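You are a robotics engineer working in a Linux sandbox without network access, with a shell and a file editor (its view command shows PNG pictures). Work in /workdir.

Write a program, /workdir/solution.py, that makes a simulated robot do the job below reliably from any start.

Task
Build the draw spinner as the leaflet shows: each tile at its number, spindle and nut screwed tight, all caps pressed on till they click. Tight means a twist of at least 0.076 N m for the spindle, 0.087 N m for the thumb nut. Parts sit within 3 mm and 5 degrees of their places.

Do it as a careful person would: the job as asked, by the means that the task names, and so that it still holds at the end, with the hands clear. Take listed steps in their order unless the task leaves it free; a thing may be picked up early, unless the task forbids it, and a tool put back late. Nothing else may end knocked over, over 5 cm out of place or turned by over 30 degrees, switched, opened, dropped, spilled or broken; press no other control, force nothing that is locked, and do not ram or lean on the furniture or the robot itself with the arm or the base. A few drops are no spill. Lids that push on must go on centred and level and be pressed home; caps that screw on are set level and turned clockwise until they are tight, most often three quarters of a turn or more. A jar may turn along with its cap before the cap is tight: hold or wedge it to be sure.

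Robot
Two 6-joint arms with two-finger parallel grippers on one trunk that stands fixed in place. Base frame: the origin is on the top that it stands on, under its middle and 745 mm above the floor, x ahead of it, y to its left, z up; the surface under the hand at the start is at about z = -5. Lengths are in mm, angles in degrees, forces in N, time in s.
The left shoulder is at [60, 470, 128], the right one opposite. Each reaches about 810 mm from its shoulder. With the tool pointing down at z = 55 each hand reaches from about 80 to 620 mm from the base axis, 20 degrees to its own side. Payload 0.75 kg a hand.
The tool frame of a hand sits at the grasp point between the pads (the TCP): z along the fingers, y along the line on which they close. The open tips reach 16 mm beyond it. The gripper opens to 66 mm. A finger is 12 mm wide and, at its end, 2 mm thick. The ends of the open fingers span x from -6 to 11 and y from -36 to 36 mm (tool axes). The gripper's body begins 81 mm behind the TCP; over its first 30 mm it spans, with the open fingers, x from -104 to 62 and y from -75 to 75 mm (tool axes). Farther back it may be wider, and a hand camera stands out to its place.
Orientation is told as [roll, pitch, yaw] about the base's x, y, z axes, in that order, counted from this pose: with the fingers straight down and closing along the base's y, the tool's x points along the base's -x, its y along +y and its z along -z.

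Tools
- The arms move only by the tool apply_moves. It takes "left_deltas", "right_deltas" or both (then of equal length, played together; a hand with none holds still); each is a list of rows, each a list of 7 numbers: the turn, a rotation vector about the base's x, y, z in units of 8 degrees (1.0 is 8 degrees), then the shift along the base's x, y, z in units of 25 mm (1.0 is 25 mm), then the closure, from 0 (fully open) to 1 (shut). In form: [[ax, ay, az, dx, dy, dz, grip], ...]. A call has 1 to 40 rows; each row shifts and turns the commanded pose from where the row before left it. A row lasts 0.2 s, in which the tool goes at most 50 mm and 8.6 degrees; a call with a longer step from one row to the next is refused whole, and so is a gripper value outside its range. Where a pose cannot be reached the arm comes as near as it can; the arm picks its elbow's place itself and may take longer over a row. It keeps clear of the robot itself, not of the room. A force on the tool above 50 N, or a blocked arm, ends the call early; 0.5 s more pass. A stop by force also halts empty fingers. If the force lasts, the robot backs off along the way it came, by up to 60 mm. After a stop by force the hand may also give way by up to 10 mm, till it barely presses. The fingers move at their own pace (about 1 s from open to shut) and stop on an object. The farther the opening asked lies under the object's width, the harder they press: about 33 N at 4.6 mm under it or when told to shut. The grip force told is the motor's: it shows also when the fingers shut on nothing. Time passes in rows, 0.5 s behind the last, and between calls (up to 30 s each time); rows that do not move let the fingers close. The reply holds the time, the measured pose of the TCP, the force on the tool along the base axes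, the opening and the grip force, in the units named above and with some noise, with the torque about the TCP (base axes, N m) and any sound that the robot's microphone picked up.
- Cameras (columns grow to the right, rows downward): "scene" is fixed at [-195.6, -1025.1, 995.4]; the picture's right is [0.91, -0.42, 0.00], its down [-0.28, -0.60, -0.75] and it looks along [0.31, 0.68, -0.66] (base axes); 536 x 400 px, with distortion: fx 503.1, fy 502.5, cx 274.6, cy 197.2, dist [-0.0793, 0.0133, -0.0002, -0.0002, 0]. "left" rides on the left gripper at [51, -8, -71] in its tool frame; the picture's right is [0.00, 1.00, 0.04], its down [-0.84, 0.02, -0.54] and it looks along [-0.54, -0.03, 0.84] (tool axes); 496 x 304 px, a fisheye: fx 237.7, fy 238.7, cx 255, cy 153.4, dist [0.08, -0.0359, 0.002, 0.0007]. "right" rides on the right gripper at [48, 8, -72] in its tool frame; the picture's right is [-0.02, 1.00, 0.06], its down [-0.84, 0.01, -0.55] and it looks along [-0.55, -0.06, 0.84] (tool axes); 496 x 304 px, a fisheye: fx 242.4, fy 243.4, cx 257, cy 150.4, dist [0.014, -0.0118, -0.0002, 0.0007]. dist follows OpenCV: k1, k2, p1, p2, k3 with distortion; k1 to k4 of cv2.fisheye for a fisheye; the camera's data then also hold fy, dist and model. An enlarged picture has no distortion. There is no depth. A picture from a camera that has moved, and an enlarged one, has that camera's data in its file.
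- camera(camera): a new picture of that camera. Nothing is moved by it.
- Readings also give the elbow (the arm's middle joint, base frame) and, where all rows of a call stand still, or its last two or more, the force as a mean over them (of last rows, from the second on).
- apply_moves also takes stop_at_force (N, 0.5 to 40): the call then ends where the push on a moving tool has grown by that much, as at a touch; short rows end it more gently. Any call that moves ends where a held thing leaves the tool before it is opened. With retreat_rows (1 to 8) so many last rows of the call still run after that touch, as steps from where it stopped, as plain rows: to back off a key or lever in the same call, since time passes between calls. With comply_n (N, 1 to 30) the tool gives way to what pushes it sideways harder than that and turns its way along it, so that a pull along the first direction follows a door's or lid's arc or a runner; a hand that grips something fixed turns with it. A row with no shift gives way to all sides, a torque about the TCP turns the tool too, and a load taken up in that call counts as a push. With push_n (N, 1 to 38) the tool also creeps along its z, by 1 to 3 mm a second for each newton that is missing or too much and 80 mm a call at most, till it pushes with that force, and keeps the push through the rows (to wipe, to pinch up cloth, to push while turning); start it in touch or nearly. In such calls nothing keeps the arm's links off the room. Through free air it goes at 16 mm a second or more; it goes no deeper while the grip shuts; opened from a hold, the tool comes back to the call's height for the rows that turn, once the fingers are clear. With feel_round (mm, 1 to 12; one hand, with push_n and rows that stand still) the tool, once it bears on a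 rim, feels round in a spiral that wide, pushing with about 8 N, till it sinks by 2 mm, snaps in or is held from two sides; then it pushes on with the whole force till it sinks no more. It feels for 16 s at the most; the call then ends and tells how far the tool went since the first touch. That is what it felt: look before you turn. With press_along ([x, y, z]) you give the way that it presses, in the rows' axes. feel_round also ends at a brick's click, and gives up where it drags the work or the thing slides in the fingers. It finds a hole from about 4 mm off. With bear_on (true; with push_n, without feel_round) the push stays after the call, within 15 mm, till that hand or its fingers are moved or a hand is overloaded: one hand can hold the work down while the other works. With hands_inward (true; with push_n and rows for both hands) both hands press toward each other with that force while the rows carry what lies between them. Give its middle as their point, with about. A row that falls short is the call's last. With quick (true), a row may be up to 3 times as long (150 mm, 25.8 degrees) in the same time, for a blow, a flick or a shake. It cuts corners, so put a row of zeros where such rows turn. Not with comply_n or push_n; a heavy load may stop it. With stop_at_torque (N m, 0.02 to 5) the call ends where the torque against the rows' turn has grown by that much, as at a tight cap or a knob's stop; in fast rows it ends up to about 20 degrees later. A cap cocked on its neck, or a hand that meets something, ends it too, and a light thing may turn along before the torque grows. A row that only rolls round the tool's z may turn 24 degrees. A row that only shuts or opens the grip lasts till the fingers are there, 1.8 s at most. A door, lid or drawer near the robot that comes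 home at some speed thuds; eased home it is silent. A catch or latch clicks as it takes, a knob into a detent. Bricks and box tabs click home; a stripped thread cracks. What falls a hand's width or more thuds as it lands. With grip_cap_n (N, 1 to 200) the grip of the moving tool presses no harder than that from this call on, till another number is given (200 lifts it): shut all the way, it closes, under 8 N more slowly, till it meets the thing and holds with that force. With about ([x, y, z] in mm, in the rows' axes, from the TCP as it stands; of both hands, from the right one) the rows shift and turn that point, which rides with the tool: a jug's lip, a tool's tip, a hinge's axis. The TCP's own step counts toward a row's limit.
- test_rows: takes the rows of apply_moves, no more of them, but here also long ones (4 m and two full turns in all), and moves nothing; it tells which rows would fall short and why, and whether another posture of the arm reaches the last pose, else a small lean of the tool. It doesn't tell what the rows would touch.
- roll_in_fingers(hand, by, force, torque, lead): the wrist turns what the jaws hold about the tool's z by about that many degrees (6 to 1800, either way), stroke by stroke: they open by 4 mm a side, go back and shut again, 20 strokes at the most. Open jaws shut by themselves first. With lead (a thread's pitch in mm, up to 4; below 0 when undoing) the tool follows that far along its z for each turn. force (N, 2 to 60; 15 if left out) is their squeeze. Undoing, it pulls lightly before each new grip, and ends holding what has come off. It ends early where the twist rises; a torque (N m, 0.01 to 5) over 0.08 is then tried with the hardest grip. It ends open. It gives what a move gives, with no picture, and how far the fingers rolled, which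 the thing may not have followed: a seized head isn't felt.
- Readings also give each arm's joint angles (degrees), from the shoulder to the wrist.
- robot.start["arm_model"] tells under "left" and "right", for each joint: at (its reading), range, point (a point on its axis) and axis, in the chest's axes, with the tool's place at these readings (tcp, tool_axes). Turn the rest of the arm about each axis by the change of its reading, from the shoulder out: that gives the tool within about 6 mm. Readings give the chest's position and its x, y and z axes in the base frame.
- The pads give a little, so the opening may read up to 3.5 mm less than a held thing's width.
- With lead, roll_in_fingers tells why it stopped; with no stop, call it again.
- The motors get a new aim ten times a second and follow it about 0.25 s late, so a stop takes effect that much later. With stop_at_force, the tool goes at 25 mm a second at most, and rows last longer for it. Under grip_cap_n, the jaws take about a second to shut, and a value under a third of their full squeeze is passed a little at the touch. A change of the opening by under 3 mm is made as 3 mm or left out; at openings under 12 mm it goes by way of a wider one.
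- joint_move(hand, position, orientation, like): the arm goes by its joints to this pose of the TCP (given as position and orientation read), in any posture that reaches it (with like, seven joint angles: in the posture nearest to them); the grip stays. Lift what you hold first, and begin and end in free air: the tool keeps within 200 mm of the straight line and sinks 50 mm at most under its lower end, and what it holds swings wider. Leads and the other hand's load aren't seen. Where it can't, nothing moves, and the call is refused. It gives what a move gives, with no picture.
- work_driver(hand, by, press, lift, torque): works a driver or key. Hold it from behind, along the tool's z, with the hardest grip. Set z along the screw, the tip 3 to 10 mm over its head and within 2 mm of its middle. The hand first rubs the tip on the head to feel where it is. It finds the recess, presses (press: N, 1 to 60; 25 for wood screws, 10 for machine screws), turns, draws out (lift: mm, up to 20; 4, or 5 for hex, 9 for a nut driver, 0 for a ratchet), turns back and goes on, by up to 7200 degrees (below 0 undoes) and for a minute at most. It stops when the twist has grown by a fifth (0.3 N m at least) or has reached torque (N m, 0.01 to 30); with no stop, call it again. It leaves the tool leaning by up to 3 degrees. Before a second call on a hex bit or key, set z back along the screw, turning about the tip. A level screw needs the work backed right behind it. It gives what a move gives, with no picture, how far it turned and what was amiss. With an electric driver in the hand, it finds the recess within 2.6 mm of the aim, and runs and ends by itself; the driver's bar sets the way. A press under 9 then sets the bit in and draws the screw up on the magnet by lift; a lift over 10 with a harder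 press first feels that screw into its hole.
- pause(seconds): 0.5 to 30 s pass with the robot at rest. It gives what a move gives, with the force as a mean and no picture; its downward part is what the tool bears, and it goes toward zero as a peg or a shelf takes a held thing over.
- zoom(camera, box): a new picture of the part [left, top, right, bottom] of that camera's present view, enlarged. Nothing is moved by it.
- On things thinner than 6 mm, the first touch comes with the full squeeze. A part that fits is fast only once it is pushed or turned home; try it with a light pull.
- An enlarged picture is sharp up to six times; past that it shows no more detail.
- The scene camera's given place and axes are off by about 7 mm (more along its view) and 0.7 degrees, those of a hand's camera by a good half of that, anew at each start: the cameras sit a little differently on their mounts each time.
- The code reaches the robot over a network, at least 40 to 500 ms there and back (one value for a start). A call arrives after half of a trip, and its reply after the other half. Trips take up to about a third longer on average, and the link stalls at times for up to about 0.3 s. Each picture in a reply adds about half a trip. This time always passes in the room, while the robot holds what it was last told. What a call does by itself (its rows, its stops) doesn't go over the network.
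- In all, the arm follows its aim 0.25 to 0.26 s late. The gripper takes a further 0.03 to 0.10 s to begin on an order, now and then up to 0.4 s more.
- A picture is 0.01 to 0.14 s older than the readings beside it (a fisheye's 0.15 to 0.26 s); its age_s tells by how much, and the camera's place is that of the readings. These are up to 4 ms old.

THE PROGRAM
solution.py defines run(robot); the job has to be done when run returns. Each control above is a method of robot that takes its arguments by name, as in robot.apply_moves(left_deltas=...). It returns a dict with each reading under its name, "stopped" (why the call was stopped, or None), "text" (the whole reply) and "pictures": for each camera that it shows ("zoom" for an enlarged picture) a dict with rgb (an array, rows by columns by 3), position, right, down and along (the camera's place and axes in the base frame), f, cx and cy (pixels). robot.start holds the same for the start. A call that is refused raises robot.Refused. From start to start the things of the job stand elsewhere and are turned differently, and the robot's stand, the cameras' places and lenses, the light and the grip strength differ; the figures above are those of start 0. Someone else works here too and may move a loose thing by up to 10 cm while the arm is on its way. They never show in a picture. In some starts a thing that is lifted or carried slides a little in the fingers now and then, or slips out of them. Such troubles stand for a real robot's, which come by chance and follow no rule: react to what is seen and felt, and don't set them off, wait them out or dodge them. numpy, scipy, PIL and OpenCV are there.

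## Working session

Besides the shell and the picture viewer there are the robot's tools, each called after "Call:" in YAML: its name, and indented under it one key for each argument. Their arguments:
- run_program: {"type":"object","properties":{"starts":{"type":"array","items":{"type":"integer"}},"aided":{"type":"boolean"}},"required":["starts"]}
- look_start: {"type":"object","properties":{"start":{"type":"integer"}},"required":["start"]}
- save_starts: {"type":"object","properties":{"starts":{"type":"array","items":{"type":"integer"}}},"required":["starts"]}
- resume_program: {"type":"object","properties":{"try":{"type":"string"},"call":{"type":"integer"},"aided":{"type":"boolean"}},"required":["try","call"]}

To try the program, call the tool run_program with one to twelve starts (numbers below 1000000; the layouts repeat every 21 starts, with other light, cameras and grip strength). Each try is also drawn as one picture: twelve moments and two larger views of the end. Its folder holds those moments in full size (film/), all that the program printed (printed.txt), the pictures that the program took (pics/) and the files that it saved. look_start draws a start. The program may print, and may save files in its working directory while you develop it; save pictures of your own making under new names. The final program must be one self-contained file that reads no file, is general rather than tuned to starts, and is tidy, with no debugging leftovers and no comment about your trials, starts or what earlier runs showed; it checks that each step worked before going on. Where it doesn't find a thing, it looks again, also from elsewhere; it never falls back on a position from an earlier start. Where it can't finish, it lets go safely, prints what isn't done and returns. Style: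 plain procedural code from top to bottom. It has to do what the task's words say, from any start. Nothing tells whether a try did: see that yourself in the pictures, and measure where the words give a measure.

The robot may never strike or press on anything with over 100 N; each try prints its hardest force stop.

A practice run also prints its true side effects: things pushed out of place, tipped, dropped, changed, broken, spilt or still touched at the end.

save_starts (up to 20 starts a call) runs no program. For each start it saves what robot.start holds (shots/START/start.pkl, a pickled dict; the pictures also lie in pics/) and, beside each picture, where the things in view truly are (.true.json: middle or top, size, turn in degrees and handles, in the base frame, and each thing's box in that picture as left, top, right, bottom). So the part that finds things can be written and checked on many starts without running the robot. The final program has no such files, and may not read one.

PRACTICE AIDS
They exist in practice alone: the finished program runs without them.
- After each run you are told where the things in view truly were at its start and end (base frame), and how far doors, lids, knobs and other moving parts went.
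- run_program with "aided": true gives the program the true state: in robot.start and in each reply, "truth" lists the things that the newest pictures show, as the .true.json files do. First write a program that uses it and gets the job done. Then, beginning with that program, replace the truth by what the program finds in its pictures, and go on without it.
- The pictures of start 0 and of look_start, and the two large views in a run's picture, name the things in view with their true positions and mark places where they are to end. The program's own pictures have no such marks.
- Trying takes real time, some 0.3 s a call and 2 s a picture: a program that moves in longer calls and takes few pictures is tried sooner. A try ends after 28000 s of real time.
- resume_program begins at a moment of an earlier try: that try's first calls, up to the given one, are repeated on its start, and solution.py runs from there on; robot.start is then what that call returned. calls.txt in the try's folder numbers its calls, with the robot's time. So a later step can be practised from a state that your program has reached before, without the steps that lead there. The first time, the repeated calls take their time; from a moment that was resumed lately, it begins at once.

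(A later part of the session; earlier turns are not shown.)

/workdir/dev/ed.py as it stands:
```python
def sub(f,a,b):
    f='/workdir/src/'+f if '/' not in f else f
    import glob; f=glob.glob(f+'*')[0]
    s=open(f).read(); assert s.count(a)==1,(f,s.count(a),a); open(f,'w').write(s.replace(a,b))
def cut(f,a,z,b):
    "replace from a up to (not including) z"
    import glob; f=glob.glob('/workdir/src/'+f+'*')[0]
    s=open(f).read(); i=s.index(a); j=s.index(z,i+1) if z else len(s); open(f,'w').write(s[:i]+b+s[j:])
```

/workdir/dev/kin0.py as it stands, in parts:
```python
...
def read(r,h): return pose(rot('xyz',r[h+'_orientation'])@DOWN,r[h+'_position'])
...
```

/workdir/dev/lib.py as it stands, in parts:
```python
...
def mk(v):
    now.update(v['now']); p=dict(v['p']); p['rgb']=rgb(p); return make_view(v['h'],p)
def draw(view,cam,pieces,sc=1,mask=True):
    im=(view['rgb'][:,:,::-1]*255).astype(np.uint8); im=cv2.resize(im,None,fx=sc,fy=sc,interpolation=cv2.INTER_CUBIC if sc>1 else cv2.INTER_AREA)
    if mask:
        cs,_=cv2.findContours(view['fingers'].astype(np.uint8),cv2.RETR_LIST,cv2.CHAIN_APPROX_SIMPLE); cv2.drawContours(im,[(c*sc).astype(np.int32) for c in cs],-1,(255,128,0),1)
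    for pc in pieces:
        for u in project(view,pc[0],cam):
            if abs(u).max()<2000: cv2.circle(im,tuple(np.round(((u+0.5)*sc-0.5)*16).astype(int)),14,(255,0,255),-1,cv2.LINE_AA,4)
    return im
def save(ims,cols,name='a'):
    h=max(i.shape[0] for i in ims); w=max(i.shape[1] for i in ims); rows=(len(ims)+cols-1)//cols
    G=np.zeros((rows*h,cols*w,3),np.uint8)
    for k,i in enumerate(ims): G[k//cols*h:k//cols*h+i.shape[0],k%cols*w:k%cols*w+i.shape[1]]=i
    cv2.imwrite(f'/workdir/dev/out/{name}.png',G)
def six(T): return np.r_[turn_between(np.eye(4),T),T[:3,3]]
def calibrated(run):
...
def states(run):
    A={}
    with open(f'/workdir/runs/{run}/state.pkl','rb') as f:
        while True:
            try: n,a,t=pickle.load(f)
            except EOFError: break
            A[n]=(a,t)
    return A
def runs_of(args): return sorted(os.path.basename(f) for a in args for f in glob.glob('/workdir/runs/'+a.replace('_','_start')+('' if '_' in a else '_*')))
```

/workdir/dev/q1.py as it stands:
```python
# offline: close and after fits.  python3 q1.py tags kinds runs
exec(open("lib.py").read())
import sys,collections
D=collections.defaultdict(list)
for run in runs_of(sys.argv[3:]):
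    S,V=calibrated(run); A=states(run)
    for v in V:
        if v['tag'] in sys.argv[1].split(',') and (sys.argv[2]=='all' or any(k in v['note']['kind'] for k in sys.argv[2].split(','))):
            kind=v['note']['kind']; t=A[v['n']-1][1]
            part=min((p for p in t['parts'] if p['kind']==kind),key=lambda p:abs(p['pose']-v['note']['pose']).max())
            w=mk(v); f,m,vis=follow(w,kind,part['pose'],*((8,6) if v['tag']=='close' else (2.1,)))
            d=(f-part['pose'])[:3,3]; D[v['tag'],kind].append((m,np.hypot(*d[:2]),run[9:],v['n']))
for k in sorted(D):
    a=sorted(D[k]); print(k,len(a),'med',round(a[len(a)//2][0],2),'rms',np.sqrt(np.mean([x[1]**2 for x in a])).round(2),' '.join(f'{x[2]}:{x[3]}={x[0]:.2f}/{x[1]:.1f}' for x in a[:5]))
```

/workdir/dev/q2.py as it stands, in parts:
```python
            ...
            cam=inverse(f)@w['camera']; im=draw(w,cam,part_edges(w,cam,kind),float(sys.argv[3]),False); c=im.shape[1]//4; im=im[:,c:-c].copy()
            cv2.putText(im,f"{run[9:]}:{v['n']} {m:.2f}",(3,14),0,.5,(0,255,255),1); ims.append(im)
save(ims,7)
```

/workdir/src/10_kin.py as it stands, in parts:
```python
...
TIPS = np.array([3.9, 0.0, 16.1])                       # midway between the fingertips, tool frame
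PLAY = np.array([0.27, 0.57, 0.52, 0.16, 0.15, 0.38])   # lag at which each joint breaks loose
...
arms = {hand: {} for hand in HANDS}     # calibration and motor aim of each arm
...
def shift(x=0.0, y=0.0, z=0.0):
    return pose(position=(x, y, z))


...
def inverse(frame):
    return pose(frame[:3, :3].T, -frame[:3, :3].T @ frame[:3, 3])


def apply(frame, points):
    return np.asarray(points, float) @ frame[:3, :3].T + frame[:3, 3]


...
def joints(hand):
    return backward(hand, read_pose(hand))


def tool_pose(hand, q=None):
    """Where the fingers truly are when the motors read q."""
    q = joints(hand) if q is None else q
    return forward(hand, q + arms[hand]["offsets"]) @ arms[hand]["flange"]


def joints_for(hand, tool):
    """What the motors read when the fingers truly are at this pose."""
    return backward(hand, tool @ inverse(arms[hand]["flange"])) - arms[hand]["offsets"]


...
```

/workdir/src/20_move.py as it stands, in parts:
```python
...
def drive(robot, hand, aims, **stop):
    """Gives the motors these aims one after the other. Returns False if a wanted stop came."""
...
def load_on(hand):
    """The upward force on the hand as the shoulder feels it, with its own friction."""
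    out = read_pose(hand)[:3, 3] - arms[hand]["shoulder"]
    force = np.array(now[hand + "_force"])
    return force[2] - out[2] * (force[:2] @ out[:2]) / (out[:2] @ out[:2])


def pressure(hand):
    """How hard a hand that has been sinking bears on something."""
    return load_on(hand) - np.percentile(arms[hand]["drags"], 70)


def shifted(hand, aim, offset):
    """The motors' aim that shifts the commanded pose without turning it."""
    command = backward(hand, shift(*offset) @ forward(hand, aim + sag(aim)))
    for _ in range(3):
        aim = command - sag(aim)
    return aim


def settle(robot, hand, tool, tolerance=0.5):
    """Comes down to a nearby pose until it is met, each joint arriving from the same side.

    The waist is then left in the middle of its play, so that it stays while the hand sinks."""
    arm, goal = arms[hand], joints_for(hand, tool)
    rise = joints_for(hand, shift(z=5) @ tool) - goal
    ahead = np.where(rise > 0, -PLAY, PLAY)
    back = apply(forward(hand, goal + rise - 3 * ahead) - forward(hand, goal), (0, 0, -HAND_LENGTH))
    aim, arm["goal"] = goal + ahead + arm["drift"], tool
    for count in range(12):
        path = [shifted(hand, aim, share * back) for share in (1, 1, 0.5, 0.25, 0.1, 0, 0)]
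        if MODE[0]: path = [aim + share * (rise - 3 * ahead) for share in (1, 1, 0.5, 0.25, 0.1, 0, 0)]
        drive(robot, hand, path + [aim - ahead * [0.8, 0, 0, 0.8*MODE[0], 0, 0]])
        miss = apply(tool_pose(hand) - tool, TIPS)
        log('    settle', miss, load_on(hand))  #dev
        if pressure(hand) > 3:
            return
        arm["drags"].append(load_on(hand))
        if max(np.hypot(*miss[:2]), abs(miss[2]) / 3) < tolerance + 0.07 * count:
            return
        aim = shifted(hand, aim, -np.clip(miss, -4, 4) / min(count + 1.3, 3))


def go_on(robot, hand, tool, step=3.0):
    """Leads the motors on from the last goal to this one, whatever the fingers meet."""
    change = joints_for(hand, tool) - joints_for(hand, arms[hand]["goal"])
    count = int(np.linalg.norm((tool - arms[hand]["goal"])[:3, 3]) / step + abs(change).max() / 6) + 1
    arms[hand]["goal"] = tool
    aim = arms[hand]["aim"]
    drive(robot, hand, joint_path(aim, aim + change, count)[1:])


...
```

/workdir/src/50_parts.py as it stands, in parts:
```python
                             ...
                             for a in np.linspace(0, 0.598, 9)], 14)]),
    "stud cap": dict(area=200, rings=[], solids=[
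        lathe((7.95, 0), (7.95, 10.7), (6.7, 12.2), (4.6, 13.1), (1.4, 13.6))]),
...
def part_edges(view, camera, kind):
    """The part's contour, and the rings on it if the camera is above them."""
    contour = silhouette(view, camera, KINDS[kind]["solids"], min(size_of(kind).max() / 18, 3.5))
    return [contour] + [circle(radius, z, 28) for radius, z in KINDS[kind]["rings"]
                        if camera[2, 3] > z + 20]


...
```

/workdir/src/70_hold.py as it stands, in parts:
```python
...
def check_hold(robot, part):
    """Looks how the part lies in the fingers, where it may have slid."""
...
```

```bash
cd /workdir/dev && cat > /tmp/e.py <<'E'
import sys; sys.path.insert(0,'/workdir/dev')
from ed import *
cut('20','def shifted','def go_on','''def settle(robot, hand, tool, tolerance=0.5):
    """Comes down to a nearby pose until it is met, each joint arriving from the same side.

    Waist and forearm are left in the middle of their play, so that they stay as the hand sinks."""
    arm, goal = arms[hand], joints_for(hand, tool)
    rise = joints_for(hand, shift(z=5) @ tool) - goal
    ahead = np.where(rise > 0, -PLAY, PLAY)
    aim, arm["goal"] = goal + ahead + arm["drift"], tool
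    for count in range(12):
        path = [aim + share * (rise - 3 * ahead) for share in (1, 1, 0.5, 0.25, 0.1, 0, 0)]
        drive(robot, hand, path + [aim - ahead * [0.8, 0, 0, 0.8, 0, 0]])
        miss = apply(tool_pose(hand) - tool, TIPS)
        log('    settle', miss, load_on(hand))  #dev
        if pressure(hand) > 3:
            return
        arm["drags"].append(load_on(hand))
        if max(np.hypot(*miss[:2]), abs(miss[2]) / 3) < tolerance + 0.07 * count:
            return
        aim = aim + np.clip(goal - joints(hand), -1, 1) / min(count + 1.3, 3)


''')
E
python3 /tmp/e.py
cat > q4.py <<'E'
# offline: held fits.  python3 q4.py kinds scale runs
exec(open("lib.py").read())
import sys
ims=[]; M=[]; last={}
def log(*a): last['a']=a
class R:
    def note(s,*a,**k): pass
for run in runs_of(sys.argv[3:]):
    S,V=calibrated(run); A=states(run)
    for v in V:
        if v['tag']=='held' and (sys.argv[1]=='all' or any(k in v['note']['kind'] for k in sys.argv[1].split(','))):
            part=[p for p in A[v['n']-1][1]['parts'] if 'hand' in p][0]; w=mk(v); look_at_part=lambda *a: w
            try: check_hold(R(),part)
            except Trouble as e: print(e)
            a=last['a']; M.append(a[3:6])
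            if abs(a[2][:3]).max()>3 or abs(a[2][3:]).max()>1.2 or max(a[3:6])<0.5:
                print(run,v['n'],part['kind'],a[2].round(1),np.array(a[3:6]))
                cam=inverse(w['tool']@part['held'])@w['camera']; im=draw(w,cam,part_edges(w,cam,part['kind']),float(sys.argv[2])/w['rgb'].shape[0],False)
                cv2.putText(im,f"{run[9:]}:{v['n']}",(3,14),0,.5,(0,255,255),1); ims.append(im)
print(len(M),np.percentile(M,[5,25,50],axis=0)); save(ims,6)
E
python3 q4.py stud 200 026 028; python3 q1.py close,after stud 026 028; sed -i 's/"stud cap": dict(area=200, rings=\[\]/"stud cap": dict(area=200, rings=[(7.9, 10.7)]/' ../src/50_parts.py; python3 q4.py stud 200 026 028; python3 q1.py close,after stud 026 028
```

```text
026_start42 380 stud cap [-0.3  4.2 -0.  -0.4 -0.4  0.5] [0.47 0.91 1.  ]
026_start42 449 stud cap [-0.1  5.4 -0.  -0.2  0.   0.2] [0.76 0.82 0.89]
026_start42 495 stud cap [-0.1  5.6 -0.  -0.2 -0.1  0.5] [0.82 0.88 0.95]
026_start42 570 stud cap [  0.4 -13.7  -0.   -1.5  -0.2  -0.8] [0.16 0.42 0.9 ]
026_start44 376 stud cap [-0.  0. -0.  0. -0. -0.] [0.15 0.2  0.17]
026_start44 384 stud cap [-0.  0.  0.  0.  0. -0.] [0.16 0.18 0.28]
026_start44 388 stud cap [ 0.  0.  0.  0. -0.  0.] [0.11 0.29 0.32]
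026_start44 398 stud cap [-0.  0. -0.  0.  0.  0.] [0.09 0.39 0.46]
026_start44 482 stud cap [ 0.   0.7  0.  -1.5 -0.6  2.1] [0.26 0.81 0.78]
026_start48 382 stud cap [ 0.   1.   0.  -0.9 -0.1  2.1] [0.44 0.86 0.81]
026_start48 495 stud cap [ 0. -0.  0. -0.  0. -0.] [0.12 0.15 0.18]
026_start48 505 stud cap [-0.  0.  0. -0.  0. -0.] [0.12 0.15 0.29]
026_start50 402 stud cap [ 0.1 -6.5 -0.  -0.3 -0.   0.6] [0.76 0.78 0.89]
026_start50 416 stud cap [ 0.  -0.2 -0.   0.7  0.1 -1.6] [0.56 0.64 0.62]
026_start50 564 stud cap [ 0.1  0.2 -0.  -0.6 -0.1  1.4] [0.58 0.73 0.78]
028_start42 503 stud cap [  0.  -11.3  -0.   -4.9  -0.9   4.9] [0.13 0.56 0.79]
028_start42 563 stud cap [-0. -0. -0. -0.  0. -0.] [0.06 0.11 0.26]
028_start42 567 stud cap [-0.   8.9 -0.  -2.5 -0.1 -5.8] [0.06 0.15 0.82]
028_start42 581 stud cap [ 0.1 -3.8 -0.  -0.7 -0.2 -1.1] [0.09 0.59 0.81]
87 [[0.11 0.18 0.23]
 [0.71 0.81 0.74]
 [0.82 0.91 0.86]]
('after', 'stud cap') 53 med 0.72 rms 1.47 50:523=0.00/3.0 42:518=0.02/1.8 42:527=0.06/2.5 42:602=0.06/3.3 42:529=0.07/1.4
('close', 'stud cap') 46 med 0.79 rms 1.57 44:514=0.00/7.3 47:382=0.62/3.2 44:311=0.63/0.6 48:470=0.68/0.7 48:483=0.68/1.9
026_start42 570 stud cap [  0.5 -14.3  -0.   -1.5  -0.1  -1. ] [0.13 0.51 0.91]
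026_start44 328 stud cap [ 0.1 -4.3 -0.  -0.  -0.   0.1] [0.7  0.89 0.87]
026_start44 376 stud cap [-0.  0. -0.  0. -0.  0.] [0.12 0.22 0.2 ]
026_start44 384 stud cap [-0.  0.  0. -0. -0. -0.] [0.2  0.25 0.19]
026_start44 388 stud cap [ 0.  0.  0. -0. -0. -0.] [0.1  0.28 0.36]
026_start44 398 stud cap [-0. -0. -0. -0.  0.  0.] [0.06 0.37 0.42]
026_start44 482 stud cap [ 0.1 -1.8 -0.  -1.6 -0.6  2.1] [0.5  0.85 0.75]
026_start47 442 stud cap [ 0.2 -2.9 -0.  -0.6 -0.1  1.2] [0.6  0.77 0.72]
026_start47 454 stud cap [ 0.2 -3.7 -0.  -0.4  0.1  0.7] [0.67 0.75 0.75]
026_start48 382 stud cap [ 0.  -2.1 -0.  -1.1 -0.1  2.2] [0.33 0.78 0.92]
026_start48 397 stud cap [ 0.1 -3.1 -0.   0.1 -0.  -0.1] [0.57 0.73 0.58]
026_start48 495 stud cap [ 0. -0.  0.  0.  0.  0.] [0.07 0.19 0.2 ]
026_start48 505 stud cap [-0. -0. -0. -0.  0. -0.] [0.11 0.07 0.28]
026_start50 402 stud cap [-0.1 -3.6 -0.  -0.1 -0.   0.2] [0.7  0.92 0.87]
026_start50 416 stud cap [-0.  -4.   0.   0.2 -0.  -0.4] [0.45 0.64 0.59]
026_start50 564 stud cap [-0.2 -2.2  0.  -0.6 -0.   1.3] [0.54 0.75 0.67]
026_start50 570 stud cap [ 0.  -3.7 -0.  -0.3 -0.1  0.8] [0.63 0.71 0.77]
028_start42 503 stud cap [ 0.2  8.4  0.  -6.4 -1.4  7.6] [0.16 0.52 0.73]
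028_start42 563 stud cap [ 0.  0. -0. -0.  0. -0.] [0.12 0.22 0.26]
028_start42 567 stud cap [ 0.2  7.5  0.  -2.5 -0.1 -5.9] [0.1  0.15 0.69]
028_start42 581 stud cap [-0.  -1.2  0.  -0.4 -0.2 -1.3] [0.08 0.69 0.33]
87 [[0.1  0.23 0.27]
 [0.61 0.77 0.66]
 [0.73 0.85 0.77]]
('after', 'stud cap') 53 med 0.7 rms 1.42 50:523=0.00/3.0 42:529=0.06/1.3 42:518=0.07/2.1 42:602=0.08/2.6 42:527=0.09/2.5
('close', 'stud cap') 46 med 0.82 rms 1.55 44:514=0.00/7.3 44:311=0.65/0.8 48:470=0.67/0.5 47:382=0.68/2.9 44:470=0.70/0.6
```

View /workdir/dev/out/a.png

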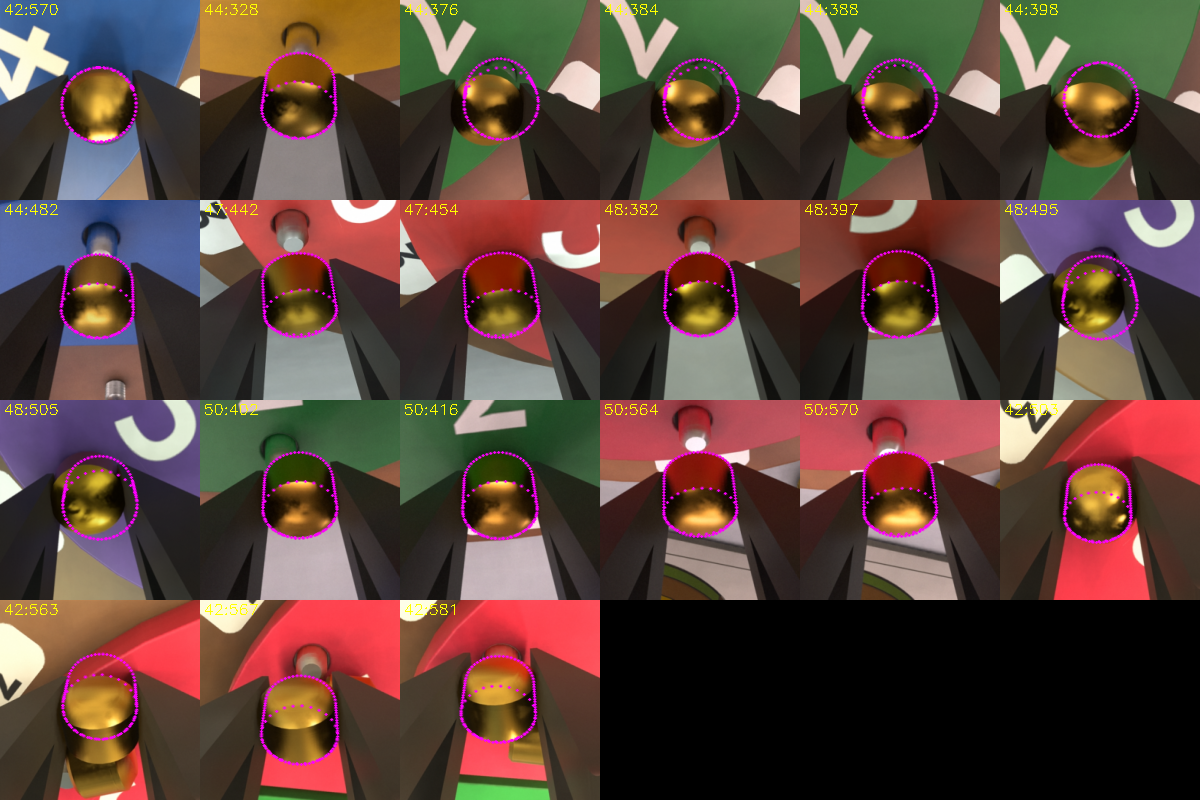

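```bash
cd /workdir && wc -l src/* && cat dev/mk.sh && cat src/00_head* src/10_kin* src/20_move*
```

```text
   15 src/00_head.py
  139 src/10_kin.py
  166 src/20_move.py
  210 src/30_see.py
  101 src/40_base.py
   68 src/45_cal.py
   28 src/47_leaflet.py
  272 src/50_parts.py
  236 src/60_plan.py
  227 src/70_hold.py
  186 src/80_mount.py
   94 src/90_run.py
 1742 total
#!/bin/sh
# usage: dev/mk.sh [extra files...]  -> builds solution.py
cd /workdir; cat src/*.py "$@" > solution.py; python3 -m py_compile solution.py && wc -l solution.py
"""Builds the draw spinner: tiles, stud caps, spindle, bearing, arrow, spacer, thumb nut, end cap.

Lengths are in mm, angles in degrees, forces in N. A pose is a 4 x 4 matrix. A part's frame lies in
the middle of its underside, on the axis of its hole. The base's frame lies in the middle of its
top face, with x toward the number 1.
"""
import functools
import itertools

import cv2
import numpy as np
from scipy import ndimage
from scipy.optimize import least_squares
from scipy.spatial import ConvexHull, cKDTree

# ---------------------------------------------------------------- the arms

HANDS = ("left", "right")
SIDE = {"left": 1, "right": -1}
UPPER_ARM, FOREARM, HAND_LENGTH = 305.9, 300.0, 199.75
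FULL_OPENING = 66.0
TIPS = np.array([3.9, 0.0, 16.1])                       # midway between the fingertips, tool frame
PLAY = np.array([0.27, 0.57, 0.52, 0.16, 0.15, 0.38])   # lag at which each joint breaks loose
STIFFNESS = np.array([0.9, 4.3, 3.9, 0.2, 0.65, 0.18])  # N m for each degree of lag
LIMITS = np.array([[-170, 8.5, 5, -170, 6, -172], [170, 175, 164, 170, 125, 172]])
DOWN = np.diag([-1.0, 1.0, -1.0])
LINK_TO_TOOL = np.array([[0, 0, 1.0], [0, 1, 0], [-1, 0, 0]])

now = {}                                # the newest readings
arms = {hand: {} for hand in HANDS}     # calibration and motor aim of each arm
sounds = []                             # all that the microphone has picked up
table = {}                              # what has been seen on the table


class Trouble(Exception):
    """A step did not work."""


def rot(axis, angle):
    c, s = np.cos(np.radians(angle)), np.sin(np.radians(angle))
    return np.array({"x": [[1, 0, 0], [0, c, -s], [0, s, c]],
                     "y": [[c, 0, s], [0, 1, 0], [-s, 0, c]],
                     "z": [[c, -s, 0], [s, c, 0], [0, 0, 1]]}[axis])


def pose(rotation=np.eye(3), position=(0, 0, 0)):
    result = np.eye(4)
    result[:3, :3], result[:3, 3] = rotation, position
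    return result


def shift(x=0.0, y=0.0, z=0.0):
    return pose(position=(x, y, z))


def yawed(angle):
    return pose(rot("z", angle))


def nudge(x):
    """The pose of a rotation vector followed by a shift."""
    return pose(cv2.Rodrigues(np.radians(np.array(x[:3], float)))[0], x[3:6])


def inverse(frame):
    return pose(frame[:3, :3].T, -frame[:3, :3].T @ frame[:3, 3])


def apply(frame, points):
    return np.asarray(points, float) @ frame[:3, :3].T + frame[:3, 3]


def turn_between(start, end):
    """The rotation vector from one pose to another that is less than a half turn away."""
    m = end[:3, :3] @ start[:3, :3].T
    axis = np.array([m[2, 1] - m[1, 2], m[0, 2] - m[2, 0], m[1, 0] - m[0, 1]]) / 2
    sine = np.linalg.norm(axis) + 1e-12
    return axis / sine * np.degrees(np.arctan2(sine, (np.trace(m) - 1) / 2))


def heading(vector):
    return np.degrees(np.arctan2(vector[1], vector[0]))


def levelled(frame, z):
    """The upright pose at this height that is nearest to a pose."""
    return pose(rot("z", heading(frame[:, 0])), (*frame[:2, 3], z))


def forward(hand, q):
    """The tool pose at these joint angles: waist, shoulder, elbow, forearm, wrist, roll."""
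    upper = rot("z", q[0]) @ rot("y", -q[1])
    fore = upper @ rot("y", q[2])
    last = fore @ rot("x", q[3]) @ rot("y", q[4]) @ rot("x", q[5])
    reach = upper[:, 0] * UPPER_ARM + fore[:, 0] * FOREARM + last[:, 0] * HAND_LENGTH
    return pose(last @ LINK_TO_TOOL, arms[hand]["shoulder"] + reach)


def shoulder_and_elbow(out, up):
    cosine = (out ** 2 + up ** 2 - UPPER_ARM ** 2 - FOREARM ** 2) / (2 * UPPER_ARM * FOREARM)
    bend = np.arccos(np.clip(cosine, -1, 1))
    inner = np.arctan2(FOREARM * np.sin(bend), UPPER_ARM + FOREARM * np.cos(bend))
    return np.degrees(np.arctan2(up, out) + inner), np.degrees(bend)


def backward(hand, tool):
    """The joint angles of a tool pose, with the elbow up."""
    wrist = tool[:3, 3] - tool[:3, 2] * HAND_LENGTH - arms[hand]["shoulder"]
    waist = heading(wrist)
    lift, bend = shoulder_and_elbow(np.hypot(*wrist[:2]), wrist[2])
    m = (rot("z", waist) @ rot("y", bend - lift)).T @ tool[:3, :3] @ LINK_TO_TOOL.T
    return np.array([waist, lift, bend, heading((-m[2, 0], m[1, 0])),
                     np.degrees(np.arccos(np.clip(m[0, 0], -1, 1))), heading((m[0, 2], m[0, 1]))])


def read_pose(hand):
    roll, pitch, yaw = now[hand + "_orientation"]
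    return pose(rot("z", yaw) @ rot("y", pitch) @ rot("x", roll) @ DOWN, now[hand + "_position"])


def joints(hand):
    return backward(hand, read_pose(hand))


def tool_pose(hand, q=None):
    """Where the fingers truly are when the motors read q."""
    q = joints(hand) if q is None else q
    return forward(hand, q + arms[hand]["offsets"]) @ arms[hand]["flange"]


def joints_for(hand, tool):
    """What the motors read when the fingers truly are at this pose."""
    return backward(hand, tool @ inverse(arms[hand]["flange"])) - arms[hand]["offsets"]


def camera_pose(picture):
    u, _, v = np.linalg.svd(np.array([picture["right"], picture["down"], picture["along"]]).T)
    return pose(u @ v, picture["position"])


def set_up(robot):
    now.clear()
    now.update(robot.start)
    table.clear()
    table["parts"] = []
    for hand in HANDS:
        lens = robot.start["pictures"][hand]
        mount = inverse(read_pose(hand)) @ camera_pose(lens)
        shoulder = np.add(now["arm_model"][hand]["point"][1], now["chest position"])
        arms[hand] = dict(shoulder=shoulder, lens=lens, told_mount=mount, mount=mount,
                          flange=np.eye(4), offsets=np.zeros(6), closure=0.0, drags=[4.3] * 4)
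        arms[hand].update(aim=joints(hand), drift=np.zeros(6))


# ---------------------------------------------------------------- moving

def joint_path(start, end, count):
    """Joint angles along which the wrist swings round the shoulder and rises evenly."""
    def polar(q):
        lift, fore = np.radians([q[1], q[1] - q[2]])
        return [q[0], UPPER_ARM * np.cos(lift) + FOREARM * np.cos(fore),
                UPPER_ARM * np.sin(lift) + FOREARM * np.sin(fore), q[3], q[4] + q[2] - q[1], q[5]]

    path = np.linspace(polar(start), polar(end), count + 1)
    path[:, 1], path[:, 2] = shoulder_and_elbow(path[:, 1], path[:, 2])
    path[:, 4] += path[:, 1] - path[:, 2]
    return path.clip(*LIMITS)


def sag(q):
    """How much the arm's own weight makes the joints lag."""
    upper, fore = np.cos(np.radians([q[1], q[1] - q[2]]))
    return np.array([0, 0.73 * upper + 0.56 * fore, -0.58 * fore, 0, 0, 0])


def rows_through(hand, aims):
    tools = [forward(hand, q + sag(q)) for q in [arms[hand]["aim"], *aims]]
    return np.array([(*turn_between(a, b) / 8, *(b - a)[:3, 3] / 25, arms[hand]["closure"])
                     for a, b in zip(tools, tools[1:])])


def take_readings(reply):
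    now.update(reply)
    if "heard" in reply:
        sounds.append(str(reply["heard"]))


def set_aim(robot, hand):
    """Gives the motors a known aim near where the hand is. The hand has to be in free air."""
    aim = joints(hand) + arms[hand]["drift"]
    tool = forward(hand, aim + sag(aim))
    m = tool[:3, :3] @ DOWN
    angles = [heading((m[2, 2], m[2, 1])), -np.degrees(np.arcsin(m[2, 0])), heading(m[:, 0])]
    take_readings(robot.joint_move(hand=hand, position=tool[:3, 3].tolist(), orientation=angles,
                                   like=now[hand + "_joint angles"]))
    arms[hand]["aim"] = aim


def drive(robot, hand, aims, **stop):
    """Gives the motors these aims one after the other. Returns False if a wanted stop came."""
    aims = np.clip(aims, *LIMITS)
    rows = rows_through(hand, [*aims, aims[-1]]).tolist()
    for first in range(0, len(rows), 40):
        take_readings(robot.apply_moves(**{hand + "_deltas": rows[first:first + 40]}, **stop))
        if now["stopped"]:
            arms[hand]["aim"] = joints(hand) - sag(joints(hand))
            if stop:
                return False
            raise Trouble(f"the {hand} arm was stopped: {now['stopped']}")
    arms[hand]["aim"] = aims[-1]
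    return True


def move(robot, hand, tool, step=35.0):
    """Takes the fingers to a pose through free air, aiming each joint ahead by its play."""
    arm, start, end = arms[hand], joints(hand), joints_for(hand, tool)
    strain = arm["aim"] - start - np.clip(arm["aim"] - start, -1, 1)
    for count in range(1, 200):
        path = joint_path(start + strain, end, count)
        aims = path[1:] + PLAY * np.clip(np.diff(path, axis=0) * count / 0.1, -1, 1) + arm["drift"]
        turns, shifts = np.linalg.norm(rows_through(hand, aims)[:, :6].reshape(-1, 2, 3), axis=2).T
        if turns.max() < 1.05 and shifts.max() < 1.95 and shifts.mean() < step / 25:
            break
    drive(robot, hand, aims)
    arm["goal"] = tool
    miss = (end - joints(hand)) * (abs(end - start) > 0.5)
    arm["drift"] = np.clip(arm["drift"] + 0.3 * miss, -0.8, 0.8)


def levers(hand, q):
    """For each joint, the torque in N m that a newton upward on the fingertips makes."""
    heights = [apply(tool_pose(hand, q + step), TIPS)[2] for step in np.eye(6) * 0.01]
    return np.degrees(heights - apply(tool_pose(hand, q), TIPS)[2]) / 0.01 / 1000


def softness(hand):
    """How far the fingertips give way to a newton upward."""
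    return 1000 * np.radians(levers(hand, joints(hand)) ** 2 / STIFFNESS).sum()


def load_on(hand):
    """The upward force on the hand as the shoulder feels it, with its own friction."""
    out = read_pose(hand)[:3, 3] - arms[hand]["shoulder"]
    force = np.array(now[hand + "_force"])
    return force[2] - out[2] * (force[:2] @ out[:2]) / (out[:2] @ out[:2])


def pressure(hand):
    """How hard a hand that has been sinking bears on something."""
    return load_on(hand) - np.percentile(arms[hand]["drags"], 70)


def settle(robot, hand, tool, tolerance=0.5):
    """Comes down to a nearby pose until it is met, each joint arriving from the same side.

    Waist and forearm are left in the middle of their play, so that they stay as the hand sinks."""
    arm, goal = arms[hand], joints_for(hand, tool)
    rise = joints_for(hand, shift(z=5) @ tool) - goal
    ahead = np.where(rise > 0, -PLAY, PLAY)
    aim, arm["goal"] = goal + ahead + arm["drift"], tool
    for count in range(12):
        path = [aim + share * (rise - 3 * ahead) for share in (1, 1, 0.5, 0.25, 0.1, 0, 0)]
        drive(robot, hand, path + [aim - ahead * [0.8, 0, 0, 0.8, 0, 0]])
        miss = apply(tool_pose(hand) - tool, TIPS)
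        log('    settle', miss, load_on(hand))  #dev
        if pressure(hand) > 3:
            return
        arm["drags"].append(load_on(hand))
        if max(np.hypot(*miss[:2]), abs(miss[2]) / 3) < tolerance + 0.07 * count:
            return
        aim = aim + np.clip(goal - joints(hand), -1, 1) / min(count + 1.3, 3)


def go_on(robot, hand, tool, step=3.0):
    """Leads the motors on from the last goal to this one, whatever the fingers meet."""
    change = joints_for(hand, tool) - joints_for(hand, arms[hand]["goal"])
    count = int(np.linalg.norm((tool - arms[hand]["goal"])[:3, 3]) / step + abs(change).max() / 6) + 1
    arms[hand]["goal"] = tool
    aim = arms[hand]["aim"]
    drive(robot, hand, joint_path(aim, aim + change, count)[1:])


def lower(robot, hand, tool, force):
    """Lets the hand sink to a pose or till it bears with this force. Returns the height left."""
    asked = (arms[hand]["goal"] - tool)[2, 3]
    while True:
        height = (tool_pose(hand) - tool)[2, 3]
        log('    lower', (tool_pose(hand) - tool)[:3, 3], asked, pressure(hand))  #dev
        if height < 1:
            return height
        if pressure(hand) > force or height - asked > 5 + (force + 3) * softness(hand):
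            go_on(robot, hand, shift(z=height - 1) @ tool)
            return height
        asked -= max(min(height, force * softness(hand)), 1.5)
        go_on(robot, hand, shift(z=asked) @ tool)


def glide(robot, hand, aim, step, **stop):
    """Leads the motors evenly to an aim, no joint turning farther than the step in a row."""
    count = int(abs(aim - arms[hand]["aim"]).max() / step) + 1
    return drive(robot, hand, np.linspace(arms[hand]["aim"], aim, count + 1)[1:], **stop)


def roll_to(robot, hand, angle, step, **stop):
    """Turns the last joint alone."""
    return glide(robot, hand, np.r_[arms[hand]["aim"][:5], angle], step, **stop)


def bear_down(robot, hand, q, force):
    """Aims the joints so far past q that the fingertips push straight down with this force."""
    lag = -force * levers(hand, q) / STIFFNESS
    glide(robot, hand, q + lag + np.clip(lag, -PLAY, PLAY), 0.7)


def set_fingers(robot, hand, opening):
    closure = float(np.clip(1 - opening / FULL_OPENING, 0, 1))
    if closure != arms[hand]["closure"]:
        arms[hand]["closure"] = closure
        drive(robot, hand, [arms[hand]["aim"]] * 2)
```

```bash
cd /workdir && cat src/50_parts*
```

```text
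# ---------------------------------------------------------------- the parts

# solids: convex pieces; rings: radius and height of circles that show from above;
# area: how much of the table it covers.
KINDS = {
    "tile": dict(area=3900, rings=[(4.8, 14)], solids=[prism(
        [(-42.05, 24.15)] + [(94 * np.cos(a) - 80, 94 * np.sin(a))
                             for a in np.linspace(0, 0.598, 9)], 14)]),
    "stud cap": dict(area=200, rings=[(7.9, 10.7)], solids=[
        lathe((7.95, 0), (7.95, 10.7), (6.7, 12.2), (4.6, 13.1), (1.4, 13.6))]),
    "spindle": dict(area=1100, rings=[(12.4, 24)], solids=[
        lathe((12.4, 0), (13, 0.6), (13, 23.4), (12.4, 24)), lathe((5.3, 24), (5.3, 65), (4.3, 66)),
        lathe((3.7, 66), (3.7, 87), (2.7, 88))]),
    "bearing": dict(area=700, rings=[(6, 10), (8.5, 10), (12.5, 10)],
                    solids=[lathe((15, 0.6), (15, 9.4))]),
    "arrow": dict(area=2900, rings=[(6, 20)], solids=[
        lathe((15, 0), (15, 19.5)), prism([(-70, 18), (-10, 5.5)], 5.5),
        prism([(10, 5.5), (57, 5.5)], 5.8), prism([(56.4, 13.7), (87.8, 0)], 5.5)]),
    "spacer": dict(area=450, rings=[(6, 10), (11.9, 10)], solids=[lathe((12, 0.5), (12, 9.5))]),
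    "thumb nut": dict(area=650, rings=[(4.25, 12)], solids=[lathe((15, 1), (15, 11), (14, 12))]),
    "end cap": dict(area=310, rings=[(10, 12)], solids=[lathe((10, 0), (10, 12), (5, 17))]),
}
ROUND = ("stud cap", "spindle", "bearing", "spacer", "thumb nut", "end cap")
# A part on its side is a kind of its own, with an upright frame on the table.
LYING = {"spindle": shift(z=16.2) @ pose(rot("y", 98.2))}
KINDS.update({"lying " + kind: dict(area=KINDS[kind]["area"], rings=[],
                                    solids=[apply(rest, solid) for solid in KINDS[kind]["solids"]])
              for kind, rest in LYING.items()})
HUES = [(-25, 22, ["tile"]), (22, 62, ["tile", "stud cap", "thumb nut"]), (56, 105, ["end cap"]),
        (105, 185, ["tile"]), (185, 246, ["tile"]), (246, 325, ["tile"])]


def standing(kind):
    return kind.replace("lying ", "")


@functools.lru_cache(None)
def surface_of(kind):
    """Points all over a part, a few millimetres apart."""
    points = []
    for corners in KINDS[kind]["solids"]:
        low, high = corners.min(0), corners.max(0)
        grid = box(*[np.linspace(a, b, int((b - a) / 5) + 2) for a, b in zip(low, high)])
        planes = ConvexHull(corners).equations
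        points += [corners[::1 + len(corners) // 48],
                   grid[(grid @ planes[:, :3].T + planes[:, 3]).max(1) < 1.5]]
    return np.vstack(points)


def size_of(kind):
    return np.ptp(np.vstack(KINDS[kind]["solids"]), axis=0)


def middle_of(kind, frame):
    return apply(frame, np.vstack(KINDS[kind]["solids"]).min(0) + size_of(kind) / 2)


def turned(frame, point, angle):
    """The pose turned about the upright line through a point."""
    return shift(*point) @ yawed(angle) @ shift(*-point) @ frame


def part_edges(view, camera, kind):
    """The part's contour, and the rings on it if the camera is above them."""
    contour = silhouette(view, camera, KINDS[kind]["solids"], min(size_of(kind).max() / 18, 3.5))
    return [contour] + [circle(radius, z, 28) for radius, z in KINDS[kind]["rings"]
                        if camera[2, 3] > z + 20]


def disc(radius):
    return cv2.getStructuringElement(cv2.MORPH_ELLIPSE, (2 * radius + 1,) * 2)


def covered(view, frame, solids, margin):
    """A mask of where the solids show, widened by so many pixels."""
    mask = np.zeros(view["rgb"].shape[:2], np.uint8)
    for corners in solids:
        pixels = project(view, apply(frame, corners)).clip(-9999, 9999)
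        cv2.fillConvexPoly(mask, cv2.convexHull(np.round(pixels).astype(np.int32)), 1)
    return cv2.dilate(mask, disc(margin)) > 0


def square_grid(half, step):
    steps = np.arange(-half, half + step / 2, step)
    return box(steps, steps, [0])


def detail(view):
    """How much fine structure the picture has at each pixel, in units of its noise."""
    shade = np.sqrt(view["rgb"].mean(2))
    grain = abs(cv2.GaussianBlur(shade, (0, 0), 1.0) - cv2.GaussianBlur(shade, (0, 0), 2.0))
    return grain / max(np.median(grain), np.float32(0.0005))


def search_part(view, kind, poses, offsets, slack, mask=None):
    """The pose, shifted by one of the offsets, whose outline best meets edges within the slack.

    The picture should be even just outside the contour, and a mask should lie inside it only."""
    image, best = masked(view, view["rgb"]), (-np.inf, None)
    busy = np.tanh((detail(view) / 5) ** 2)
    busy[cv2.dilate(view["fingers"].astype(np.uint8), disc(2)) > 0] = 0.2
    for frame in poses:
        camera = inverse(frame) @ view["camera"]
        pieces = part_edges(view, camera, kind)
        points, tangents = joined(pieces)
        across = pixels_and_normals(view, camera, points, tangents)[1]
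        across *= max(slack * view["f"] / apply(inverse(camera), points.mean(0))[2], 1.5)
        pixels = project(view, apply(frame, points) + offsets[:, None])
        step = sample(image, pixels - across) - sample(image, pixels + across)
        score = np.nan_to_num(np.tanh(abs(step).sum(2) / 0.2), nan=0.4).mean(1)
        apart = -np.mean([sample(busy, pixels + k * across, 0.2) for k in (2, 3, 4)], axis=0)
        if mask is not None:
            apart += 1.5 * (sample(mask, pixels - across, 0) - sample(mask, pixels + across, 0))
        score += apart[:, :len(pieces[0][0])].mean(1)
        if score.max() > best[0]:
            best = score.max(), shift(*offsets[score.argmax()]) @ frame
    return best[1]


def fit_part(view, kind, guess, axes, spread, reaches=(5, 3, 2)):
    """Refines a pose by turns about and shifts along the given axes.

    Returns it with the share of its visible outline that matches and the share that is visible."""
    image = masked(view, view["rgb"])

    def moved(x):
        return axes @ nudge(x) @ inverse(axes) @ guess

    x, counts = fit_outline(
        [view], lambda _, camera: [(*edge, image, 0.02) for edge in part_edges(view, camera, kind)],
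        lambda _, x: inverse(moved(x)) @ view["camera"], np.zeros(6), spread, reaches)
    matched, visible, every = counts.sum(0)
    return moved(x), matched / max(visible, 1), visible / every


def follow(view, kind, frame, slack, swing=0, mask=None):
    """Fits a resting part near a pose: shifted by up to the slack and turned by up to the swing."""
    middle, turns = middle_of(kind, frame), kind not in ROUND
    angles = np.arange(-swing, swing + 1, 1.5) if turns else [0]
    frame = search_part(view, kind, [turned(frame, middle, angle) for angle in angles],
                        square_grid(slack, 0.7), 0.8, mask)
    return fit_part(view, kind, frame, shift(*middle), [0.2, 0.2, 3 if turns else 0.01, 3, 3, 1.2])


def blobs(view, mask, height):
    """The middle and area of each patch of a mask, taken as lying at this height."""
    xs, ys = view["camera"][:2, 3:] + np.arange(-330, 330, 1.5)
    flat = from_above(view, mask, shift(z=height), xs, ys) > 0.5
    _, _, stats, middles = cv2.connectedComponentsWithStats(flat.astype(np.uint8))
    return [(np.array([xs[0] + 1.5 * i, ys[0] + 1.5 * j]), 1.5 ** 2 * area)
            for (j, i), area in zip(middles[1:], stats[1:, cv2.CC_STAT_AREA])]


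def ring_spots(view, grey, height, radii, shades):
    """The places at this height that show concentric rings of these shades."""
    xs, ys = view["camera"][:2, 3:] + np.arange(-330, 330, 1.0)
    flat = np.nan_to_num(from_above(view, grey, shift(z=height), xs, ys), nan=1.0)
    pattern = np.float32(shades)[np.searchsorted(radii, np.hypot(*np.mgrid[-13:14, -13:14]))]
    likeness = cv2.matchTemplate(flat, pattern, cv2.TM_CCOEFF_NORMED)
    likeness[cv2.matchTemplate(flat, pattern, cv2.TM_CCOEFF) < 0.2 * pattern.var() * pattern.size] = 0
    peaks = np.argwhere((likeness > 0.5) & (likeness == cv2.dilate(likeness, disc(7))))
    return [np.array([xs[i + 13], ys[j + 13]]) for i, j in peaks]


def resting_at(kind, spot, angle):
    """The pose of a part whose middle is over a spot."""
    return shift(*spot) @ yawed(angle) @ shift(*-middle_of(kind, np.eye(4))[:2])


def examine(view, kind, spot, mask):
    """Fits a part that rests near a spot. Returns what is known of it, or None if it isn't there."""
    large = size_of(kind).max() > 50
    poses = [resting_at(kind, spot, angle) for angle in range(0, 360, 360 if kind in ROUND else 8)]
    frame = search_part(view, kind, poses, square_grid(20, 2.5) if large else square_grid(6, 1),
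                        3 if large else 1.2, mask)
    frame, matched, visible = follow(view, kind, frame, 3.5 if large else 1.4, 6, mask)
    if visible < 0.65 or matched < 0.3:
        return None
    part = dict(kind=kind, pose=frame, match=matched,
                range=np.linalg.norm(middle_of(kind, frame) - view["camera"][:3, 3]))
    if kind != "tile":
        return part
    likeness = abs(read_digit(view, frame @ shift(-24.9, 0, 14), 25.6))
    return dict(part, number=int(likeness.argmax()) + 1) if likeness.max() > 0.3 else None


def find_parts(view, kinds):
    """The loose parts of these kinds that a view seems to show on the table."""
    level, found = table["z"], []
    rgb = np.nan_to_num(balanced(view), nan=1.0)
    hue, colourful, bright = np.moveaxis(
        cv2.cvtColor(cv2.GaussianBlur(rgb, (0, 0), 1.0), cv2.COLOR_RGB2HSV), 2, 0)
    base = [lathe((BASE_RADIUS, -2), (BASE_RADIUS, -BASE_HEIGHT))]
    free = ~(view["fingers"] | covered(view, table["base"], base, 1)
             | covered(view, table["leaflet"], [LEAFLET * [0.7, 1, 1]], 1))

    def consider(kind, spot, mask=None):
        reach = min(np.hypot(*(spot - arm["shoulder"][:2])) for arm in arms.values())
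        if kind in kinds and spot[0] > -130 and 100 < reach < 700:
            found.extend(filter(None, [examine(view, kind, (*spot, level), mask)]))

    def consider_blobs(mask, likely):
        mask = (mask & free).astype(np.float32)
        for (spot, area), kind in itertools.product(blobs(view, mask, level + 9), KINDS):
            if standing(kind) in likely and 0.5 < area / KINDS[kind]["area"] < 3.2:
                consider(kind, spot, mask)

    for low, high, likely in HUES:
        consider_blobs(((hue - low) % 360 < high - low) & (colourful > 0.3) & (bright > 0.2), likely)
    consider_blobs(cv2.morphologyEx(((bright < 0.58) & (colourful < 0.3)).astype(np.uint8),
                                    cv2.MORPH_OPEN, disc(2)) > 0, ["arrow"])
    for kind, radii, shades in (("bearing", (6, 8.5, 12.5, 15), (0.4, 1, 0.3, 1, 0.8)),
                                ("spacer", (6, 12), (0.4, 1.1, 0.75))):
        for spot in ring_spots(view, np.where(free, rgb[..., 2], 1), level + 10, radii, shades):
            consider(kind, spot)
    for part in found + table["parts"]:
        if part["match"] > 0.6:
            free &= ~covered(view, part["pose"], KINDS[part["kind"]]["solids"], 4)
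    steel = ((detail(view) > 7) & free).astype(np.uint8)
    steel = cv2.erode(cv2.dilate(steel, disc(5)), disc(7))
    steel = cv2.morphologyEx(steel * (colourful < 0.3), cv2.MORPH_OPEN, disc(3))
    consider_blobs(steel > 0, ["spindle"])
    return found


def shows(view, point):
    """Whether a point is near the camera and in the picture, beside the fingers."""
    seen = apply(inverse(view["camera"]), point)
    column, row = project(view, point)
    rows, columns = view["fingers"].shape
    return (seen[2] > 0 and np.linalg.norm(seen) < 520 and 12 < column < columns - 12
            and 12 < row < rows - 12 and not view["fingers"][int(row), int(column)])


def gap_between(points, others):
    """The least distance between two sets of points, seen from above."""
    return cKDTree(points[:, :2]).query(others[:, :2])[0].min()


def points_on(part):
    return apply(part["pose"], surface_of(part["kind"]))


def missing_kinds():
    known = [standing(part["kind"]) for part in table["parts"]]
    return [kind for kind in KINDS
            if known.count(standing(kind)) < (5 if standing(kind) in ("tile", "stud cap") else 1)]


def is_new(part):
    return part["kind"] in missing_kinds() and all(
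        part.get("number", 0) != other.get("number")
        and gap_between(points_on(part), points_on(other)) > 2 for other in table["parts"])


def note_parts(views, least):
    """Adds the missing parts that match at least so well. Each is checked in all views of its place."""
    found = []
    seen = [part for view in views for part in find_parts(view, missing_kinds()) if is_new(part)]
    for part in sorted(seen, key=lambda part: part["range"] / 1000 - part["match"]):
        kind, frame = part["kind"], part["pose"]
        if not any(kind == other["kind"] and abs(frame - other["pose"])[:3, 3].max() < 7
                   for other in found):
            fits = [follow(view, kind, frame, 5) for view in views if shows(view, middle_of(kind, frame))]
            matches = sorted(matched for _, matched, visible in fits if visible > 0.6)
            found.append(dict(part, match=np.mean([part["match"], *matches[-3:]])))
    for part in sorted(found, key=lambda part: -part["match"]):
        if part["match"] > least and is_new(part):
            table["parts"].append(part)
            log(' found', part['kind'], part.get('number'), middle_of(part['kind'], part['pose']), part['match'])  #dev
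```

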